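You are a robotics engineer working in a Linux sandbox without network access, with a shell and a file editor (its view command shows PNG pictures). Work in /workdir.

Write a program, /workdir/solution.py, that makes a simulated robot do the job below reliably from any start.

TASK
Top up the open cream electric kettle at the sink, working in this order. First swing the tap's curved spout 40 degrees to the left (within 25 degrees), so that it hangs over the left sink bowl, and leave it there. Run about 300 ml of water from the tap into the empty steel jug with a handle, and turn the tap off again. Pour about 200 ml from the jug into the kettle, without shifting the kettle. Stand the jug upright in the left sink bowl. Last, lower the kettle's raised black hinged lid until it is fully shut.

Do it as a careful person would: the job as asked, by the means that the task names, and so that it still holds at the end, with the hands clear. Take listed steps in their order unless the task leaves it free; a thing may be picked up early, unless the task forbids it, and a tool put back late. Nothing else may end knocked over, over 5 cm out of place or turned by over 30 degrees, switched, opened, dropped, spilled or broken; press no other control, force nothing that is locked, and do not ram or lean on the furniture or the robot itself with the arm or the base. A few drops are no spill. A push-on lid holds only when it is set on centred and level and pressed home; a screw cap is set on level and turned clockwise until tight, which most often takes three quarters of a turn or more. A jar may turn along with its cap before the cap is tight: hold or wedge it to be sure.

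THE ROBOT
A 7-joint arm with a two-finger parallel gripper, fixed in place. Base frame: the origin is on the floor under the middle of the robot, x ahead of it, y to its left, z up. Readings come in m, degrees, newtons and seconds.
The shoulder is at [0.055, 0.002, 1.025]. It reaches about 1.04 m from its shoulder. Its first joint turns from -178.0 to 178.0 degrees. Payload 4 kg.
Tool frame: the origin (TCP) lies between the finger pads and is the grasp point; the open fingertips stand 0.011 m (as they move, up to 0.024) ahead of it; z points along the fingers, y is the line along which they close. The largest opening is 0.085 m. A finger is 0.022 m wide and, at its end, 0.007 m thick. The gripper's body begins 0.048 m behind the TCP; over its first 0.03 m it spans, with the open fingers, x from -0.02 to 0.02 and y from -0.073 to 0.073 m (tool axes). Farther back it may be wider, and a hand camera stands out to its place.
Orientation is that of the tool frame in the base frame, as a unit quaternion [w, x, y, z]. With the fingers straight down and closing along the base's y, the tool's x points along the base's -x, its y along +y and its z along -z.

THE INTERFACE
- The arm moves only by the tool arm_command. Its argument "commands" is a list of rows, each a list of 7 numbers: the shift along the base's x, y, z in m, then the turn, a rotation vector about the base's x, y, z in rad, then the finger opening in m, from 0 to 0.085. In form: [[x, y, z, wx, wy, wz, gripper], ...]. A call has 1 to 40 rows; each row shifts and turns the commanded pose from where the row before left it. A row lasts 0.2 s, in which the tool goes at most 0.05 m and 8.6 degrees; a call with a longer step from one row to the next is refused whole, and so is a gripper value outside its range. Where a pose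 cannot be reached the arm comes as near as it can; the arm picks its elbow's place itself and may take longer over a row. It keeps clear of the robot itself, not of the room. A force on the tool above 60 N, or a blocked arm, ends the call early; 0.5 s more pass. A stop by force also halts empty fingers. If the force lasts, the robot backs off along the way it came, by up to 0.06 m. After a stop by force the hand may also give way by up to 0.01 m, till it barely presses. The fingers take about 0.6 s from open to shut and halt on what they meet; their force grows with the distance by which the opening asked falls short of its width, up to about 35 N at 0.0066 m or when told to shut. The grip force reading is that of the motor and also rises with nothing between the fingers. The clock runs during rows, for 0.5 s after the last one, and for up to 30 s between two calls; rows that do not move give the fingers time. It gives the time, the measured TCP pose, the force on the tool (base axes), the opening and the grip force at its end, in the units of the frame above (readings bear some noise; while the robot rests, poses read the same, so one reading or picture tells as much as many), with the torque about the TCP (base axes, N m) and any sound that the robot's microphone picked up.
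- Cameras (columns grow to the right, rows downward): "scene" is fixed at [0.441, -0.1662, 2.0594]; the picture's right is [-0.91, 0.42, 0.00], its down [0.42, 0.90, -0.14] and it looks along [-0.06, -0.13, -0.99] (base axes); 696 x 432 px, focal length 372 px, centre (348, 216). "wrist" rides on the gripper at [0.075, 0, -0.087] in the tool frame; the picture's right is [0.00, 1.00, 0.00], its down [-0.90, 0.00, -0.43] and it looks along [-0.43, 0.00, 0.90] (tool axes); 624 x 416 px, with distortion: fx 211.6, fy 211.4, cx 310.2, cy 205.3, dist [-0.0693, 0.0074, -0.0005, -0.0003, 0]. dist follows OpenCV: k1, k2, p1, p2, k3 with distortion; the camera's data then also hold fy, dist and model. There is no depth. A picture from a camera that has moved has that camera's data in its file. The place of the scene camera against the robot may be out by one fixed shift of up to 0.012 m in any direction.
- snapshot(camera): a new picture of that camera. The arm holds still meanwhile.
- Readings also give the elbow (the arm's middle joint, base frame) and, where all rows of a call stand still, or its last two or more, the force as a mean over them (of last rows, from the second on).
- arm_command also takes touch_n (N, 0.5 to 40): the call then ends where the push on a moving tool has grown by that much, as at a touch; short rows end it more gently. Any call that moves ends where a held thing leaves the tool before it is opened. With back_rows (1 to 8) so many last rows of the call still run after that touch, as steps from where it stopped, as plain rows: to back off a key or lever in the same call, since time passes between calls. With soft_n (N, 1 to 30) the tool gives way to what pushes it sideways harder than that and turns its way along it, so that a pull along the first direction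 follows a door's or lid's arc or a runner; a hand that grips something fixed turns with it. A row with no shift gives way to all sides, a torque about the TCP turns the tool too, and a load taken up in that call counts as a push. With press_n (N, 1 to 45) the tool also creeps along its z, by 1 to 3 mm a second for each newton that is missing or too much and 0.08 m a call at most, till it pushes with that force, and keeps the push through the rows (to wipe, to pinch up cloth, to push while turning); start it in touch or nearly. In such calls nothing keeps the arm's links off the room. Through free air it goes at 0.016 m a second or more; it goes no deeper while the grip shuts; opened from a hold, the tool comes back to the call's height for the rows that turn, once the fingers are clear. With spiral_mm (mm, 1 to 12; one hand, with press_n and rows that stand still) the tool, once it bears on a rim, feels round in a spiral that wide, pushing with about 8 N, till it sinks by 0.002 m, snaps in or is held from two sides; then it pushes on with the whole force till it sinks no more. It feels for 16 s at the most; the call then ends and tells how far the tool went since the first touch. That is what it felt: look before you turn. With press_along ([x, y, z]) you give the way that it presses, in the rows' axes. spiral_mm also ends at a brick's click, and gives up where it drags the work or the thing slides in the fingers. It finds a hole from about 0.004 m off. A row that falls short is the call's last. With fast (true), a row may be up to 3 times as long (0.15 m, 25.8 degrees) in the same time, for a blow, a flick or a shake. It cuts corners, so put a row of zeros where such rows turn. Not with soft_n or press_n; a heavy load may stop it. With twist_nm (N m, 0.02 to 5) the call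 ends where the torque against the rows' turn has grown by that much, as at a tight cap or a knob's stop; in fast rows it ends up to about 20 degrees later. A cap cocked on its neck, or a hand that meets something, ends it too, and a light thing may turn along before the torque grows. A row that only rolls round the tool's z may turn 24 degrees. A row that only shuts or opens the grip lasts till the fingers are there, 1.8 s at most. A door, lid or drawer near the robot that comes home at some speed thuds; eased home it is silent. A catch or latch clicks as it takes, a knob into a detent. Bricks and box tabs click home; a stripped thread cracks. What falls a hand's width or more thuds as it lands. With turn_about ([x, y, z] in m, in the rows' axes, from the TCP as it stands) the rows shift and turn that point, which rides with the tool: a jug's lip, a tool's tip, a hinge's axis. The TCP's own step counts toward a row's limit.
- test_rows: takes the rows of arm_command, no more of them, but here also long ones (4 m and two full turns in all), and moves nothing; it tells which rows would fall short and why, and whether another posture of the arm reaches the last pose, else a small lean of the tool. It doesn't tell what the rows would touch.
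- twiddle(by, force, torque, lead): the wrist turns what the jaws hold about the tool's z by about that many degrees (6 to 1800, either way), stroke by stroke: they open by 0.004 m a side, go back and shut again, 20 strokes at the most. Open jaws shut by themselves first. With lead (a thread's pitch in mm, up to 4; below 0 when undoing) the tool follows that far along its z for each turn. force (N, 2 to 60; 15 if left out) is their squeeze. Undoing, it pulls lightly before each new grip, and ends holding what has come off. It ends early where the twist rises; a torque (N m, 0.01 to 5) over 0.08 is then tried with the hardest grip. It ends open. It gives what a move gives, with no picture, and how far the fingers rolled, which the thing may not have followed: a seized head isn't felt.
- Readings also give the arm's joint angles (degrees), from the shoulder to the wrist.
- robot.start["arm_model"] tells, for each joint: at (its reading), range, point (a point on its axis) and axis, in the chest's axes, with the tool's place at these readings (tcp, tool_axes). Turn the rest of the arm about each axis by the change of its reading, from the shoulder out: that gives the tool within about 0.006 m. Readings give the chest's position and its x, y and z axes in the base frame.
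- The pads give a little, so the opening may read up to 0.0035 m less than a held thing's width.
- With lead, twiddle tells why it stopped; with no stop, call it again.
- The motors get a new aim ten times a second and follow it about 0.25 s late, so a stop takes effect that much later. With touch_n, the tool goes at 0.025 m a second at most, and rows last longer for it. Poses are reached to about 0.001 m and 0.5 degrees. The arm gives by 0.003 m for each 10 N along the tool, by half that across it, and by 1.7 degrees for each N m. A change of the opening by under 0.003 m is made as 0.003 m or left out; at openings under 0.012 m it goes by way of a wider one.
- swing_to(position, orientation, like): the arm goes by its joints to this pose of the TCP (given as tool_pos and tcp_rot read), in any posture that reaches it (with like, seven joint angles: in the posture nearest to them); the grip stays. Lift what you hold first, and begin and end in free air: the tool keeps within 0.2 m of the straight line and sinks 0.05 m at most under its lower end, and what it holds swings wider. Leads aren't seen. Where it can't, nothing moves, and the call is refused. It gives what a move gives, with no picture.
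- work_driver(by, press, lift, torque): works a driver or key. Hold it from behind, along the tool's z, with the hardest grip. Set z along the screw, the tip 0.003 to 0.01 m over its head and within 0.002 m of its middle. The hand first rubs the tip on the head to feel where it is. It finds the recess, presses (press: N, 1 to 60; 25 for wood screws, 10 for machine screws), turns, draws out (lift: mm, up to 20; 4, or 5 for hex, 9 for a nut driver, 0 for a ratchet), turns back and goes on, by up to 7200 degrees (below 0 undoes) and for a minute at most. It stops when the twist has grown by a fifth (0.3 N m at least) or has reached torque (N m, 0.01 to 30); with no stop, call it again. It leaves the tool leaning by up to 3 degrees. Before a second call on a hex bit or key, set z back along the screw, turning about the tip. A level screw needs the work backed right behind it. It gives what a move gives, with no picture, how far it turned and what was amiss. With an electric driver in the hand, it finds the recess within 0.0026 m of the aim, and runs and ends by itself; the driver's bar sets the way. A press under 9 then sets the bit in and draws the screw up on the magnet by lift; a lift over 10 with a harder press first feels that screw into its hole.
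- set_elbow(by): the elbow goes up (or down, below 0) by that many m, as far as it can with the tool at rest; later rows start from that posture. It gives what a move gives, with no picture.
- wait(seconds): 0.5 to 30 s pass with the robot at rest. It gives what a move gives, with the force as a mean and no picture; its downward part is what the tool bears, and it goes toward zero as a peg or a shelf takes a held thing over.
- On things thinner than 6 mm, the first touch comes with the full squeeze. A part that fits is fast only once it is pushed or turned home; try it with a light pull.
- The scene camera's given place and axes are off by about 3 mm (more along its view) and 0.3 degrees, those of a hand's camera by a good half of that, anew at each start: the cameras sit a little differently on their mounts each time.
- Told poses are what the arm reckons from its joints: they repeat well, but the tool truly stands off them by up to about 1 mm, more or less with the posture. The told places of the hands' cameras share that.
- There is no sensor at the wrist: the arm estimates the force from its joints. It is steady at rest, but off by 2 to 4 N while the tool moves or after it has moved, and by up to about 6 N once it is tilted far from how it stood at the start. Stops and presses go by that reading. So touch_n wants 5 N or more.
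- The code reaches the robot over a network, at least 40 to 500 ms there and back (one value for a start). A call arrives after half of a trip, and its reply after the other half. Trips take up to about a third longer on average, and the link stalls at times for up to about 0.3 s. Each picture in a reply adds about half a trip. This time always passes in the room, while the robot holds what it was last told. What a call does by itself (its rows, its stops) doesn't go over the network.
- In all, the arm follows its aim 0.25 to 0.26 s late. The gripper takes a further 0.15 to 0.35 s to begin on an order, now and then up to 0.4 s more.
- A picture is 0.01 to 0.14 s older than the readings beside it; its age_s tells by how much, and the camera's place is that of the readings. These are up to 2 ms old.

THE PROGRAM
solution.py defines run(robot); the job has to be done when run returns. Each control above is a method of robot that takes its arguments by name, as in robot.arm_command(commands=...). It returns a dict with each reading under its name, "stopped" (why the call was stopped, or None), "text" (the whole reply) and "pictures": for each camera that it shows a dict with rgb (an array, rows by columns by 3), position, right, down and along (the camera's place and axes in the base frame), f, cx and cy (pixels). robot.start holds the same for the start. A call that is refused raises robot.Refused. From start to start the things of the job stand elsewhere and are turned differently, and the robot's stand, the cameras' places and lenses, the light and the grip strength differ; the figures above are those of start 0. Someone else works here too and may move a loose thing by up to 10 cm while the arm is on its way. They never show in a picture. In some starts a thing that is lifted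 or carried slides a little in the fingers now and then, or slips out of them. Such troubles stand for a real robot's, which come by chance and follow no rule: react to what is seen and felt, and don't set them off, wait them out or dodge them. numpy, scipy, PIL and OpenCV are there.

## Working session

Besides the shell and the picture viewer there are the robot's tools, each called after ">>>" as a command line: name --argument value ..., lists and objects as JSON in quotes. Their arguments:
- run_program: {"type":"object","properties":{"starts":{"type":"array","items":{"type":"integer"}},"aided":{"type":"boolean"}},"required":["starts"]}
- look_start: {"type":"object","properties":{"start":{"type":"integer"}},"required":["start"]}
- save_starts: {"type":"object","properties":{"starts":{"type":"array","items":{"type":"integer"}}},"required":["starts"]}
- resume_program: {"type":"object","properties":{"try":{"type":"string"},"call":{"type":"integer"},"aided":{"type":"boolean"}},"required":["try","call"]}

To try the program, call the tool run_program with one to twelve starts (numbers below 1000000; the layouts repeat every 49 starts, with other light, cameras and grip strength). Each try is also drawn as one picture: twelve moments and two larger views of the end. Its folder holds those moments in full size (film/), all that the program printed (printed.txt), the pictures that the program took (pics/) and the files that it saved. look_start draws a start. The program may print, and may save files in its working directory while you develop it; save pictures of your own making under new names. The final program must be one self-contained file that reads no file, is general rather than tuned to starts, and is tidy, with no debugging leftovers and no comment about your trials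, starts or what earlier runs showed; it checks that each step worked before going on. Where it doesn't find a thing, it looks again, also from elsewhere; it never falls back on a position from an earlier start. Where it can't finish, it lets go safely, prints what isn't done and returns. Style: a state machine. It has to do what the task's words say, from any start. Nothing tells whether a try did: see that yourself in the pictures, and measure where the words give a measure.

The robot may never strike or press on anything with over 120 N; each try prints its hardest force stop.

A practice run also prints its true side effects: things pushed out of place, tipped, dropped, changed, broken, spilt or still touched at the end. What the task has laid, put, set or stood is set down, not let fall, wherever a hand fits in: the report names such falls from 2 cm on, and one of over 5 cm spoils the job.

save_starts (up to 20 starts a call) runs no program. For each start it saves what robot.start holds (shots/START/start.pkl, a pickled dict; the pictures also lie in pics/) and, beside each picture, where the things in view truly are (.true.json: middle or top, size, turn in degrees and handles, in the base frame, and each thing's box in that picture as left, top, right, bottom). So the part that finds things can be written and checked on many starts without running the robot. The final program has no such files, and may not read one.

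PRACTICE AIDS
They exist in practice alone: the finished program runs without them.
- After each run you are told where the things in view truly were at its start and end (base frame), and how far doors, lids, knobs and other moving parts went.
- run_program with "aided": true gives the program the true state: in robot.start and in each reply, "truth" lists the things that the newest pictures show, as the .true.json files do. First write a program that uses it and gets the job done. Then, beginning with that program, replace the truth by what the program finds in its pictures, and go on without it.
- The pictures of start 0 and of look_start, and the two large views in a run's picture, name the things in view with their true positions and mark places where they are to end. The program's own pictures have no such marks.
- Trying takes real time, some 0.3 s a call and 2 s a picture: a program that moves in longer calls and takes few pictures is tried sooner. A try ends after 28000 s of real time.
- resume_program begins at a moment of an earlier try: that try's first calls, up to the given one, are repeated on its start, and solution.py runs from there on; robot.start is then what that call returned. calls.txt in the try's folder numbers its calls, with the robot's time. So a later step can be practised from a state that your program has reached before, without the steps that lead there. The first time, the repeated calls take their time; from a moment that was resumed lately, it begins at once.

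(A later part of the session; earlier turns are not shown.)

```bash
cd /workdir && ls && wc -l src/*.py && cat solution.py
```

```text
__pycache__
aided.py
build.sh
cam.py
dev.py
ds.py
kin.py
logbot.py
mock.py
mont.py
pics
runs
shots
sol.py
solution.py
src
start0
t1.py
t2.py
t3.py
t4.py
t5.py
tab.py
v
  210 src/a_head.py
   92 src/b_see.py
  441 src/c_plan.py
  255 src/d_ways.py
  258 src/e_job.py
 1256 total
import sys; sys.path.insert(0,'/workdir')
from aided import *
def run(robot):
    j=sol.Job(Log(robot)); room=j.room; t=j.eyes.t(); room.sink,room.jug,room.kettle=t['sink'],t['jug'],t['kettle']
    def rack(): j.look_at(place(room.jug),0.25,0.0)
    def left(): j.look_at(place(room.sink@shift([-0.24,0.17,0.86])),0.36,5*DEG,azimuth=yaw_of(room.sink)-40*DEG,high=0.)
    def right(): j.look_at(place(room.sink@shift([-0.24,-0.19,0.86])),0.36,5*DEG,azimuth=yaw_of(room.sink)+50*DEG,high=0.)
    def kettle(): j.look_at(place(room.kettle),0.27,0.0)
    rack(); left(); right(); kettle()
```

```bash
cd /workdir && cat src/a_head.py src/b_see.py
```

```text
"""Top up the kettle at the sink.

A state machine swings the spout over the left bowl, stands the jug under it, runs the
water in doses that are checked by the level in the jug, pours into the kettle, stands
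the jug in the left bowl and shuts the lid. Things are found by fitting their outlines
to the pictures, and every move is rehearsed on a model of the arm and the sink.

Units are m, rad, N, s and ml. The sink's frame has its origin on the floor under the
spout's pivot, x toward the wall and y to the left. Poses are 4 x 4 matrices.
"""
import collections
import enum
import itertools

import cv2
import numpy as np
from scipy import ndimage, optimize
from scipy.spatial.transform import Rotation

DEG = np.pi / 180
X, Y, Z = np.eye(3)

# The job.
SPOUT_SWING = 40 * DEG
FILL_ML = 300.0
POUR_ML = 200.0

# The sink and the tap, in the sink's frame.
DECK_Z, BOWL_Z, RACK_Z = 0.893, 0.645, 0.910
LEFT_BOWL = (-0.225, 0.2165, 0.253, 0.1985)  # middle x and y, half length and width
RIGHT_BOWL = (-0.2305, -0.2255, 0.2545, 0.1975)
BOWL_CORNER = 0.09
SPOUT_AT_REST = 174.3 * DEG
ARCH_R, ARCH_Z = 0.111, 1.159
STREAM_SLANT = 0.02  # the spray head throws the water this far to the spout's left
LEVER_PIVOT = np.array([-0.033, -0.010, 0.959])
LEVER_AXIS = np.array([0.9435, 0.3313, 0.0])
LEVER_SHUT = 40 * DEG  # from the vertical
LEVER_SLACK = 2 * DEG  # no water comes up to this opening
TAP_FLOW = 2.4 / DEG  # a first guess, in ml a second for each rad of opening

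# The jug's frame: origin in the middle of its rim, x toward its handle.
JUG_R, JUG_INNER_R, JUG_HEIGHT, JUG_DEPTH = 0.0555, 0.0525, 0.099, 0.096

# The kettle's frame: origin in the middle of its rim, x toward its hinge.
KETTLE_Z, KETTLE_R, BEAK_R = 0.841, 0.056, 0.077
HINGE = np.array([0.062, 0.0, 0.003])
LID_OPEN = 82 * DEG
LID_R, LID_MIDDLE, LID_LENGTH = 0.058, 0.055, 0.100

# The hand.
WIDE, ASTRIDE, SHUT = 0.085, 0.04, 0.0
CAMERA_PLACE = np.array([0.075, 0.0, -0.087])
CAMERA_PITCH = 25.5 * DEG


class Setback(Exception):
    """A step did not work out."""


# ---------------------------------------------------------------- geometry

def vec(x, y, z):
    return np.stack(np.broadcast_arrays(x, y, z), -1).astype(float)


def heading(angle):
    return vec(np.cos(angle), np.sin(angle), 0.0)


def bearing(v):
    return np.arctan2(v[..., 1], v[..., 0])


def wrap(angle):
    return (angle + np.pi) % (2 * np.pi) - np.pi


def norm(v):
    return np.linalg.norm(v, axis=-1)


def shift(p):
    p = np.asarray(p, float)
    pose = np.zeros(p.shape[:-1] + (4, 4)) + np.eye(4)
    pose[..., :3, 3] = p
    return pose


def spin(rotvec):
    rotvec = np.array(rotvec, float)
    pose = shift(np.zeros_like(rotvec))
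    matrices = Rotation.from_rotvec(rotvec.reshape(-1, 3)).as_matrix()
    pose[..., :3, :3] = matrices.reshape(rotvec.shape + (3,))
    return pose


def turn(axis, angle):
    return spin(np.asarray(angle)[..., None] * axis)


def planar(x, y, z, yaw):
    return shift(vec(x, y, z)) @ turn(Z, yaw)


def place(pose):
    return pose[..., :3, 3]


def yaw_of(pose):
    return bearing(pose[..., :3, 0])


def tilt_of(pose):
    return np.arccos(np.clip(pose[..., 2, 2], -1, 1))


def inverse(pose):
    return np.linalg.inv(pose)


def carry(pose, points):
    """Points (m, 3) of a frame, seen from outside of it: (..., m, 3)."""
    return points @ np.swapaxes(pose[..., :3, :3], -1, -2) + pose[..., None, :3, 3]


def difference(a, b):
    """The shift and the rotation vector that take pose a to pose b."""
    rotation = b[..., :3, :3] @ np.swapaxes(a[..., :3, :3], -1, -2)
    rotvec = Rotation.from_matrix(rotation.reshape(-1, 3, 3)).as_rotvec()
    return place(b) - place(a), rotvec.reshape(rotation.shape[:-1])


def blend(a, b, shares):
    """Poses on the way from a to b: (len(shares), ..., 4, 4)."""
    step, rotvec = difference(a, b)
    shares = np.reshape(shares, (-1,) + (1,) * step.ndim)
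    poses = spin(shares * rotvec) @ a
    poses[..., :3, 3] = place(a) + shares * step
    return poses


def raised(pose, height):
    return shift(vec(0.0, 0.0, height)) @ pose


def backed(pose, distance):
    return pose @ shift(vec(0.0, 0.0, -distance))


def leaning(point, azimuth, lean):
    """The hand over a point, its fingers swung up by lean toward the azimuth."""
    return shift(point) @ turn(Z, azimuth) @ turn(Y, -lean) @ turn(X, np.pi)


def combinations(*choices):
    return np.array(list(itertools.product(*choices)), float).T


def ring(radius, z=0.0, count=48):
    return radius * heading(np.arange(count) * 2 * np.pi / count) + z * Z


# ---------------------------------------------------------------- the things' shapes

def spout_frame(swing, arc):
    """A frame in the spout's tube: x along it toward the tap, z toward the arch's middle."""
    middle = turn(Z, SPOUT_AT_REST - swing) @ shift([ARCH_R, 0.0, ARCH_Z])
    return middle @ turn(Y, -np.pi / 2 - arc) @ shift(-ARCH_R * Z)


def stream_foot(swing):
    azimuth = SPOUT_AT_REST - swing
    return 2 * ARCH_R * heading(azimuth) + STREAM_SLANT * heading(azimuth - np.pi / 2)


def lever_frame(opening):
    """A frame at the lever's pivot: x along its rod, z along its axis."""
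    upright = shift(LEVER_PIVOT)
    upright[:3, :3] = np.transpose([Z, np.cross(LEVER_AXIS, Z), LEVER_AXIS])
    return upright @ turn(Z, LEVER_SHUT + opening)


def lid_frame(opening):
    """A frame at the kettle's hinge: x along the lid, z out of its top."""
    return shift(HINGE) @ turn(Z, np.pi) @ turn(Y, -opening)


def bowl_depth(points, bowl):
    """How far points lie inside a bowl's outline."""
    beyond = np.abs(points[..., :2] - bowl[:2]) - bowl[2:] + BOWL_CORNER
    return BOWL_CORNER - norm(np.maximum(beyond, 0)) - np.minimum(beyond.max(-1), 0)


def jug_volume(normal, level):
    """The ml in the jug under the plane normal . p = level, in the jug's frame."""
    across = (np.arange(200) + 0.5) / 100 * JUG_INNER_R - JUG_INNER_R
    surface = (level - across * np.hypot(normal[0], normal[1])) / normal[2]
    widths = 2 * np.sqrt(JUG_INNER_R ** 2 - across ** 2)
    return 1e6 * JUG_INNER_R / 100 * widths @ np.clip(surface + JUG_DEPTH, 0, JUG_DEPTH)


def brim_tilt(volume):
    """The tilt at which the jug holds just so many ml."""
    def excess(tilt):
        normal = np.array([np.sin(tilt), 0.0, np.cos(tilt)])
        return jug_volume(normal, -JUG_INNER_R * np.sin(tilt)) - volume
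    return optimize.brentq(excess, 0.0, 89 * DEG)


# ---------------------------------------------------------------- pictures

class View:
    """A picture and its camera. What the balls (x, y, z, radius) hide is blanked out."""

    def __init__(self, picture, balls):
        self.rgb = np.asarray(picture["rgb"])
        self.position = np.array(picture["position"])
        self.axes = np.array([picture["right"], picture["down"], picture["along"]])
        self.focal = np.array([picture["f"], picture.get("fy", picture["f"])])
        self.centre = np.array([picture["cx"], picture["cy"]])
        self.distortion = np.array(picture.get("dist", np.zeros(5)), float)
        self.light = np.log(self.rgb.astype(np.float32) + 12)
        self.light[self.hidden(balls)] = np.nan
        self.grey = self.light.mean(-1)

    def hidden(self, balls):
        pixels = np.indices(self.rgb.shape[:2])[::-1].reshape(2, -1).T
        flat = cv2.undistortPoints(((pixels - self.centre) / self.focal)[:, None], np.eye(3),
                                   self.distortion)[:, 0]
        rays = vec(*flat.T, 1.0) @ self.axes
        rays /= norm(rays)[:, None]
        hidden = np.zeros(len(rays), bool)
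        for toward, radius in zip(balls[:, :3] - self.position, balls[:, 3]):
            if norm(toward) > radius + 0.012:
                hidden |= rays @ toward > np.sqrt(toward @ toward - radius ** 2)
        return hidden.reshape(self.rgb.shape[:2])

    def project(self, points):
        """The pixels of points; those far out of sight get pixels off the picture."""
        x, y, z = np.moveaxis((points - self.position) @ self.axes.T, -1, 0)
        x, y = x / np.maximum(z, 1e-6), y / np.maximum(z, 1e-6)
        r2 = x * x + y * y
        k1, k2, p1, p2, k3 = self.distortion
        scale = 1 + r2 * (k1 + r2 * (k2 + r2 * k3)) + 2 * (p2 * x + p1 * y)
        bent = np.stack([x * scale + p2 * r2, y * scale + p1 * r2], -1)
        return np.where(r2[..., None] < 4.5, bent * self.focal + self.centre, -100.0)

    def read(self, image, points):
        pixels = np.moveaxis(self.project(points), -1, 0)
        return ndimage.map_coordinates(image, pixels[::-1], order=1, cval=np.nan)

    def pixel_size(self, point):
        return norm(point - self.position) / self.focal[0]


class Outline:
    """A line on a thing, with probes on it and just inside and outside of it."""

    def __init__(self, points, normals):
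        self.points, self.normals = points, normals

    def contrasts(self, view, poses, width):
        """How much brighter the line is than its inside and than its outside, from -1 to 1."""
        probes = self.points + np.array([-width, 0, width])[:, None, None] * self.normals
        light = view.read(view.grey, carry(poses, probes.reshape(-1, 3)))
        inside, on, outside = np.split(light, 3, -1)
        return inside, on, outside


def saturate(contrast, scale=0.2):
    return contrast / (np.abs(contrast) + scale)


def support(evidence, doubt=0.3):
    """The mean of the probes that are in sight, discounted where these are few."""
    seen = np.isfinite(evidence).sum(-1)
    return np.nansum(evidence, -1) / (seen + doubt * (evidence.shape[-1] - seen))


def fit(score, guesses, steps, rounds=9):
    """The best of the guesses, refined by ever smaller random steps, and its score."""
    random = np.random.default_rng(0)
    for size in 0.65 ** np.arange(rounds + 1):
        scores = np.concatenate([score(part) for part in np.array_split(guesses, len(guesses) // 3000 + 1)])
        best = guesses[np.argsort(-scores)[:20]]
        guesses = np.vstack([best, np.repeat(best, 20, 0) + random.normal(0, size, (400, len(steps))) * steps])
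    return best.mean(0) if False else best[0], scores.max()


def bowl_outline(bowl, count):
    """Points along a bowl's rim, and the outward normals there."""
    middle, half = np.array(bowl[:2]), np.array(bowl[2:]) - BOWL_CORNER
    normals = ring(1.0, count=64)
    corners = vec(*(middle + half * np.sign(normals[:, :2] + 1e-9 * heading(np.arange(64) * np.pi / 32 + 0.01)[:, :2])).T, DECK_Z)
    dense = np.hstack([corners + BOWL_CORNER * normals, normals])
    dense = np.vstack([dense, dense[:1]])
    marks = np.concatenate([[0], np.cumsum(norm(np.diff(dense[:, :3], axis=0)))])
    even = np.array([np.interp(np.linspace(0, marks[-1], count, endpoint=False), marks, column) for column in dense.T]).T
    return even[:, :3], even[:, 3:]
```

```bash
cd /workdir && cat src/c_plan.py
```

```text
# ---------------------------------------------------------------- the arm and the room

IN_THE_OPEN, OPEN_Z = 0.04, 1.05  # the clearance and the height from which the hand may swing


def hand_balls(gap):
    """Balls (x, y, z, radius) that cover the fingers, and the rest of the hand."""
    half = gap / 2
    fingers = [(0, side * y, z, radius) for side in (-1, 1) for y, z, radius in [
        (half + 0.003, 0.012, 0.012), (half + 0.005, -0.008, 0.013),
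        (half + 0.015, -0.032, 0.018), (0.4 * half + 0.036, -0.055, 0.019),
        (0.047, -0.080, 0.021)]] + [(0, 0, -0.075, 0.027)]
    rest = [(0, 0, z, 0.042) for z in (-0.115, -0.15, -0.185, -0.22, -0.26)] + [
        (0.083, 0, -0.103, 0.024), (0.05, 0, -0.12, 0.018),
        (0.058, 0.027, -0.16, 0.03), (0.058, -0.027, -0.16, 0.03)]
    return np.array(fingers), np.array(rest)


JUG_HANDLE = np.array([[0.070, 0, -0.012], [0.088, 0, -0.022], [0.090, 0, -0.05],
                       [0.075, 0, -0.075]])
JUG_POINTS = np.vstack([ring(0.055, z, 14) for z in (0, -0.033, -0.066, -0.097)]
                       + [JUG_HANDLE])


class Kinematics:
    """The arm's joints; all methods take any number of postures at once."""

    def __init__(self, start):
        model = start["arm_model"]
        chest = shift(start["chest position"])
        chest[:3, :3] = np.transpose(start["chest axes"])
        self.at = np.radians(model["at"])
        self.low, self.high = np.radians(model["range"]).T
        self.points = carry(chest, np.array(model["point"]))
        axes = np.array(model["axis"]) @ chest[:3, :3].T
        self.axes = axes / norm(axes)[:, None]
        tool = shift(model["tcp"])
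        tool[:3, :3] = Rotation.from_matrix(np.transpose(model["tool_axes"])).as_matrix()
        self.tool = chest @ tool
        self.shoulder = self.points[1]
        self.upper_arm = norm(self.points[3] - self.points[1])
        self.forearm = norm(self.points[5] - self.points[3])
        self.hand = norm(place(self.tool) - self.points[5])

    def forward(self, q):
        """The tool's pose, and a point and the direction of each joint's axis."""
        moves = shift(self.points) @ turn(self.axes, q - self.at) @ shift(-self.points)
        chain = np.stack(list(itertools.accumulate(np.moveaxis(moves, -3, 0), np.matmul)), -3)
        points = (chain[..., :3, :3] @ self.points[..., None])[..., 0] + place(chain)
        axes = (chain[..., :3, :3] @ self.axes[..., None])[..., 0]
        return chain[..., -1, :, :] @ self.tool, points, axes

    def approach(self, q, goal, rounds=3):
        """The posture that the arm's least joint motion leads to, and the error left."""
        for _ in range(rounds):
            tool, points, axes = self.forward(q)
            step, rotvec = difference(tool, goal)
            error = np.concatenate([step, 0.3 * rotvec], -1)
            rates = np.concatenate(
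                [np.cross(axes, place(tool)[..., None, :] - points), 0.3 * axes], -1)
            normal = np.swapaxes(rates, -1, -2) @ rates + 1e-4 * np.eye(6)
            q = q + np.clip((rates @ np.linalg.solve(normal, error[..., None]))[..., 0], -0.4, 0.4)
        return q, norm(error)

    def wrist_reach(self, goal):
        return place(backed(goal, self.hand)) - self.shoulder

    def elbow_up(self, goal, flip):
        """The posture with the elbow on top and the wrist bent one way or the other."""
        reach = self.wrist_reach(goal)
        a, b = self.upper_arm, self.forearm
        span = np.clip(norm(reach), a - b + 1e-3, a + b - 1e-3)
        q = np.zeros(reach.shape[:-1] + (7,))
        q[..., 0] = bearing(reach)
        q[..., 1] = (np.arccos(reach[..., 2] / norm(reach))
                     - np.arccos((a * a + span ** 2 - b * b) / (2 * a * span)))
        q[..., 3] = np.arccos((span ** 2 - a * a - b * b) / (2 * a * b))
        bend = inverse(self.forward(q)[0]) @ goal
        sign = np.where(flip, -1.0, 1.0)
        q[..., 4] = -np.arctan2(-sign * bend[..., 1, 2], -sign * bend[..., 0, 2])
        q[..., 5] = sign * tilt_of(bend)
        q[..., 6] = -np.arctan2(-sign * bend[..., 2, 1], sign * bend[..., 2, 0])
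        return self.approach(q, goal, 6)[0]

    def slack(self, q):
        return np.minimum(q - self.low, self.high - q).min(-1)

    def link_balls(self, q):
        """The tool's pose, and balls that cover the arm up to the wrist."""
        tool, points, _ = self.forward(q)
        shoulder, elbow, wrist = (points[..., [joint], :] for joint in (1, 3, 5))
        centres = np.concatenate([
            shoulder + np.linspace(0.3, 1, 5)[:, None] * (elbow - shoulder),
            elbow + np.linspace(0.2, 1, 5)[:, None] * (wrist - elbow)], -2)
        return tool, centres, np.array([0.06] * 4 + [0.068] + [0.055] * 4 + [0.06])


def rod(a, b, radius):
    a, b = np.array(a, float), np.array(b, float)

    def distance(p):
        share = np.clip((p - a) @ (b - a) / ((b - a) @ (b - a)), 0, 1)
        return norm(p - a - share[:, None] * (b - a)) - radius
    return np.minimum(a, b) - radius, np.maximum(a, b) + radius, distance


def block(low, high, rounding=0.0):
    """A box whose upright edges are rounded; with full rounding, a drum."""
    low, high = np.array(low, float), np.array(high, float)

    def distance(p):
        beyond = np.abs(p - (low + high) / 2) - (high - low) / 2
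        flat = beyond[:, :2] + rounding
        side = norm(np.maximum(flat, 0)) + np.minimum(flat.max(-1), 0) - rounding
        both = np.stack([side, beyond[:, 2]], -1)
        return norm(np.maximum(both, 0)) + np.minimum(both.max(-1), 0)
    return low, high, distance


def drum(top, radius, height):
    return block(top - [radius, radius, height], top + [radius, radius, 0], radius)


def counter():
    low, high, solid = block([-0.555, -0.5, 0], [0.15, 0.93, DECK_Z + 0.012])

    def distance(p):
        inside = np.maximum(bowl_depth(p, LEFT_BOWL), bowl_depth(p, RIGHT_BOWL)) - 0.012
        hollow = np.minimum(np.hypot(inside, np.maximum(p[:, 2] - high[2], 0)),
                            p[:, 2] - BOWL_Z)
        return np.where(inside > 0, hollow, solid(p))
    return low, high, distance


class Room:
    """What is known of the room. The poses are in the base frame."""

    def __init__(self):
        self.sink = None
        self.swing = 0.0
        self.jug = None
        self.kettle = None
        self.lid = LID_OPEN

    def spout_line(self):
        arch = place(spout_frame(self.swing, np.linspace(0, np.pi, 9)))
        return np.vstack([arch[0] - 0.11 * Z, arch, [0.0, 0.0, 1.0]])

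    def obstacles(self):
        """Name: (frame, shapes in that frame)."""
        line = self.spout_line()
        lever = carry(lever_frame(0.0), np.array([[0, 0, 0], [0.09, 0, 0]]))
        things = {
            "mast": (np.eye(4), [rod([-0.05, 0.17, 0.75], [-0.05, 0.17, 1.6], 0.03),
                                 rod([-0.05, 0.17, 1.6], [-0.05, 0.17, 1.7], 0.1),
                                 rod([0.06, 0, 0.75], [0.06, 0, 0.93], 0.05)]),
            "furniture": (self.sink, [
                counter(), block([0.13, -0.6, 0], [0.5, 1.5, 2.5]),
                block([-1.5, -1.2, 0], [0.5, -0.75, 2.5])]),
            "rack": (self.sink, [
                block([-0.40, 0.34, 0.89], [0.06, 0.92, 0.953]),
                block([-0.11, 0.57, 0.9], [0.06, 0.85, 1.04], 0.07),
                block([-0.08, 0.29, 0.9], [0.13, 0.65, 1.19], 0.06),
                block([0.0, 0.2, 1.1], [0.13, 0.55, 1.29])]),
            "tap": (self.sink, [
                rod([0, 0, 0.89], [0, 0, 0.99], 0.025), rod(line[0], line[0] + 0.02 * Z, 0.026),
                block([0.025, -0.195, 0.89], [0.085, -0.092, 1.147], 0.02)]),
            "spout": (self.sink, [rod(a, b, 0.014) for a, b in zip(line, line[1:])]),
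            "lever": (self.sink, [rod(*lever, 0.006), rod(lever[0], [0, 0, 0.959], 0.022)])}
        if self.jug is not None:
            things["jug"] = (self.jug, [drum(np.zeros(3), JUG_R + 0.002, JUG_HEIGHT),
                                        rod(JUG_HANDLE[0], JUG_HANDLE[2], 0.016)])
        if self.kettle is not None:
            things["kettle"] = (self.kettle, [
                drum(0.002 * Z, 0.06, 0.1), drum(-0.05 * Z, 0.07, 0.15),
                rod([-0.04, 0, -0.01], [-0.068, 0, -0.01], 0.013),
                rod([0.07, 0, -0.01], [0.125, 0, -0.03], 0.022),
                rod([0.125, 0, -0.03], [0.12, 0, -0.16], 0.022)])
            things["lid"] = (self.kettle @ lid_frame(self.lid), [
                block([-0.004, -0.06, -0.008], [LID_LENGTH + 0.002, 0.06, 0.012], 0.03),
                rod([0.075, 0, 0.01], [0.075, 0, 0.024], 0.014)])
        return things

    def clearance(self, centres, radii, ignored=()):
        """The least gap between balls (..., m) and the room, counted up to 0.05 m."""
        points = centres.reshape(-1, 3)
        least = np.full(len(points), 0.12)
        for name, (frame, shapes) in self.obstacles().items():
            if name in ignored:
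                continue
            local = carry(inverse(frame), points)
            low = np.min([shape[0] for shape in shapes], 0) - 0.12
            high = np.max([shape[1] for shape in shapes], 0) + 0.12
            near = np.flatnonzero(((local > low) & (local < high)).all(-1))
            local = local[near]
            least[near] = np.min([least[near]] + [shape[2](local) for shape in shapes], 0)
        return np.minimum((least.reshape(centres.shape[:-1]) - radii).min(-1), 0.05)

    def hand_clearance(self, tool, gap, grip=None, touching=()):
        """grip is the held jug's pose in the tool frame; the fingers may meet what is named."""
        fingers, rest = hand_balls(gap)
        gone = () if grip is None else ("jug",)
        least = np.minimum(
            self.clearance(carry(tool, fingers[:, :3]), fingers[:, 3], gone + touching),
            self.clearance(carry(tool, rest[:, :3]), rest[:, 3], gone))
        if grip is not None:
            least = np.minimum(least, self.clearance(carry(tool @ grip, JUG_POINTS), 0.004, gone))
        return least


class Rehearsal:
    """Many ways of doing a step, played through at once; those that fail drop out."""

    def __init__(self, arm, cost, entry=None, start=None):
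        """They begin in fresh postures at the entry poses, or else at a start (posture and pose),
        or else as the arm stands."""
        self.kinematics, self.room = arm.kinematics, arm.room
        self.count = len(cost)
        if entry is None:
            posture, pose = start or (arm.joints, arm.aim)
            self.ways = np.arange(self.count)
            self.q, self.tool = np.broadcast_to(posture, (self.count, 7)), self.own(pose)
        else:
            self.ways = np.tile(np.arange(self.count), 2)
            self.tool = self.own(entry)
            self.q = self.kinematics.elbow_up(self.tool, np.repeat([False, True], self.count))
        self.first = self.q
        self.cost = cost[self.ways]
        if entry is not None:
            self.cost = self.cost + 0.1 * norm(self.q - arm.joints)
            self.keep(self.kinematics.slack(self.q) > 4 * DEG)

    def own(self, poses):
        return np.broadcast_to(poses, (self.count, 4, 4))[self.ways]

    def keep(self, good):
        self.ways, self.q, self.first, self.tool, self.cost = (
            values[good] for values in (self.ways, self.q, self.first, self.tool, self.cost))

    def follow(self, route, gap, grip=None, touching=(), margin=0.008):
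        """Play straight moves through the route's poses."""
        for goal in route:
            if not len(self.ways):
                break
            goal = self.own(goal)
            step, rotvec = difference(self.tool, goal)
            count = int(max(norm(step).max() / 0.03, norm(rotvec).max() / (8 * DEG))) + 1
            postures, errors = [self.q], []
            for pose in blend(self.tool, goal, np.arange(1, count + 1) / count):
                q, error = self.kinematics.approach(postures[-1], pose)
                postures.append(q)
                errors.append(error)
            travel = np.abs(np.diff(postures, axis=0)).max(-1)
            postures = np.array(postures[1:])
            tool, centres, radii = self.kinematics.link_balls(postures)
            held = None if grip is None else self.own(grip)
            clear = np.minimum(
                self.room.clearance(centres, radii, () if grip is None else ("jug",)),
                self.room.hand_clearance(tool, gap, held, touching)).min(0)
            slack = self.kinematics.slack(postures).min(0)
            self.q, self.tool = postures[-1], goal
            self.cost = (self.cost + 0.15 * travel.sum(0) + (np.maximum(0.03 - clear, 0) / 0.02) ** 2
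                         + (np.maximum(15 * DEG - slack, 0) / (12 * DEG)) ** 2)
            self.keep((np.max(errors, 0) < 0.002) & (clear > margin) & (slack > 3 * DEG)
                      & (travel.max(0) < 0.45))
        return self

    def best(self, purpose):
        """The number of the best way, and the posture that it begins in."""
        if not len(self.ways):
            raise Setback("found no clear way to " + purpose)
        winner = np.argmin(self.cost)
        return self.ways[winner], self.first[winner]


class Arm:
    """Moves the robot and keeps its latest readings."""

    def __init__(self, robot, room):
        self.robot, self.room = robot, room
        self.kinematics = Kinematics(robot.start)
        self.reading = robot.start
        self.aim = self.tool
        self.gap = WIDE
        self.grip = None  # the held jug's pose in the tool frame
        self.random = np.random.default_rng(0)

    @property
    def joints(self):
        return np.radians(self.reading["joint angles"])

    @property
    def tool(self):
        pose = shift(self.reading["tool_pos"])
        pose[:3, :3] = Rotation.from_quat(np.roll(self.reading["tcp_rot"], -1)).as_matrix()
        return pose

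    @property
    def width(self):
        return self.reading["finger_gap"]

    @property
    def pinching(self):
        return self.gap == SHUT and 0.003 < self.width < 0.017

    def balls(self):
        """Balls (x, y, z, radius) that cover the arm and the hand as they stand."""
        _, centres, radii = self.kinematics.link_balls(self.joints)
        hand = np.vstack(hand_balls(self.width))
        return np.column_stack([np.vstack([centres, carry(self.tool, hand[:, :3])]),
                                np.concatenate([radii, hand[:, 3]])])

    def run_rows(self, poses, **options):
        """One row to each pose. Tells whether the rows were stopped early."""
        for first in range(0, len(poses), 40):
            part = np.array([self.aim, *poses[first:first + 40]])
            rows = np.column_stack([*difference(part[:-1], part[1:]),
                                    np.full(len(part) - 1, self.gap)])
            self.reading = self.robot.arm_command(commands=rows.tolist(), **options)
            self.aim = part[-1]
            if self.reading["stopped"] or norm(place(self.tool) - place(self.aim)) > 0.012:
                self.aim = self.tool
                return True
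        return False

    def rows_through(self, route, speed, spin_rate):
        """Rows along straight lines through the route, easing in and out."""
        corners = np.array([self.aim, *route])
        step, rotvec = difference(corners[:-1], corners[1:])
        lengths = np.maximum(norm(step) / speed, norm(rotvec) / spin_rate) / 0.2 + 1e-6
        marks = np.concatenate([[0], np.cumsum(lengths)])
        count = int(marks[-1]) + 3
        pace = np.minimum(np.minimum(np.arange(count), np.arange(count)[::-1]) + 1, 3)
        poses = []
        for mark in np.cumsum(pace) / pace.sum() * marks[-1]:
            leg = min(np.searchsorted(marks, mark) - 1, len(lengths) - 1)
            share = (mark - marks[leg]) / lengths[leg]
            poses.append(blend(corners[leg], corners[leg + 1], [share])[0])
        return poses

    def move(self, *route, speed=0.2, spin_rate=35 * DEG):
        if route and self.run_rows(self.rows_through(route, speed, spin_rate)):
            raise Setback(f"a move fell short ({self.reading['stopped']})")

    def feel(self, *route, force, speed=0.025):
        """Move slowly until something is touched. Tells whether it was."""
        return self.run_rows(self.rows_through(route, speed, 20 * DEG), touch_n=force)

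    def set_gap(self, gap):
        if gap != self.gap:
            self.gap = gap
            self.run_rows([self.aim] * 3)

    def pause(self, seconds):
        self.reading = self.robot.wait(seconds=seconds)

    def posture_clearance(self, postures):
        tool, centres, radii = self.kinematics.link_balls(postures)
        clear = np.minimum(self.room.clearance(centres, radii),
                           self.room.hand_clearance(tool, self.gap))
        folded = norm(place(tool) - self.kinematics.shoulder) < 0.25
        return np.where(folded, -1.0, clear)

    def joint_line_is_clear(self, a, b):
        """Only next to its ends may a line be as tight as they are."""
        steps = np.arange(int(np.abs(b - a).max() / (2 * DEG)) + 2)
        clear = self.posture_clearance(np.linspace(a, b, len(steps)))
        need = np.minimum(clear[0] + 0.0015 * steps, clear[-1] + 0.0015 * steps[::-1]) - 0.003
        return bool((clear >= np.minimum(need, 0.03)).all())

    def joint_route(self, goal, count=4000):
        """Corners of a clear path in joint space, by way of a free posture if need be."""
        start = self.joints
        if self.joint_line_is_clear(start, goal):
            return [goal]
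        shares, spread, rise = self.random.uniform(0, 1, (3, count, 1))
        shares = shares + spread * self.random.normal(0, 0.4, (count, 7))
        lift = np.array([0, -0.6, 0, -0.6, 0, 0, 0])
        stops = (start + shares * (goal - start)
                 + spread * (rise * lift + self.random.normal(0, 0.25, (count, 7))))
        free = (self.kinematics.slack(stops) > 5 * DEG) & (self.posture_clearance(stops) > IN_THE_OPEN)
        stops = stops[free][np.argsort((norm(stops - start) + norm(stops - goal))[free])]
        for stop in stops[::5]:
            if self.joint_line_is_clear(start, stop) and self.joint_line_is_clear(stop, goal):
                return [stop, goal]
        raise Setback("found no clear way across")

    def swing_pieces(self, a, b):
        """Cut a line in joint space into pieces along which the tool goes nearly straight."""
        track = place(self.kinematics.forward(np.linspace(a, b, 11))[0])
        bulge = norm(track - np.linspace(track[0], track[-1], 11)).max()
        sag = min(track[0, 2], track[-1, 2]) - track[:, 2].min()
        if bulge < 0.1 and sag < 0.025:
            return [b]
        return self.swing_pieces(a, (a + b) / 2) + self.swing_pieces((a + b) / 2, b)

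    def swing(self, posture, pose):
        corners = [self.joints] + self.joint_route(posture)
        stops = [q for a, b in zip(corners, corners[1:]) for q in self.swing_pieces(a, b)]
        goals = [self.kinematics.forward(q)[0] for q in stops[:-1]] + [pose]
        for q, goal in zip(stops, goals):
            quaternion = np.roll(Rotation.from_matrix(goal[:3, :3]).as_quat(), 1)
            self.reading = self.robot.swing_to(position=place(goal).tolist(),
                                               orientation=quaternion.tolist(),
                                               like=np.degrees(q).tolist())
            self.aim = goal
            if self.reading["stopped"] or norm(place(self.tool) - place(goal)) > 0.01:
                self.aim = self.tool
                raise Setback(f"a swing fell short ({self.reading['stopped']})")

    def way_out(self, posture, pose, count=300):
        """A route of the empty hand from a pose into the open, and the posture that it ends in."""
        if self.posture_clearance(posture) > IN_THE_OPEN and place(pose)[2] > OPEN_Z:
            return [pose], posture
        first, second = self.random.normal(0, 0.06, (2, count, 3))
        second = first + second
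        second[:, 2] = np.maximum(OPEN_Z - place(pose)[2], 0) + np.abs(second[:, 2])
        route = [shift(first) @ pose, shift(second) @ pose]
        trial = Rehearsal(self, 3 * (norm(first) + norm(second - first)), start=(posture, pose))
        margin = min(self.posture_clearance(posture) - 0.002, 0.01)
        trial.follow(route, self.gap, margin=margin)
        trial.keep(self.posture_clearance(trial.q) > IN_THE_OPEN)
        trial.first = trial.q
        way, outside = trial.follow([route[0], pose], self.gap, margin=margin).best("the open")
        return [pose] + [corner[way] for corner in route], outside

    def climb_out(self):
        self.move(*self.way_out(self.joints, self.aim)[0][1:])

    def transfer(self, posture, pose):
        """Take the empty hand to a pose in the given posture."""
        if not self.joint_line_is_clear(self.joints, posture):
            self.climb_out()
        route = [pose]
        if not self.joint_line_is_clear(self.joints, posture):
            route, posture = self.way_out(posture, pose)
        self.swing(posture, route.pop())
        Rehearsal(self, np.zeros(1)).follow(route[::-1], self.gap, margin=0.004).best("go in")
        self.move(*route[::-1])
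```

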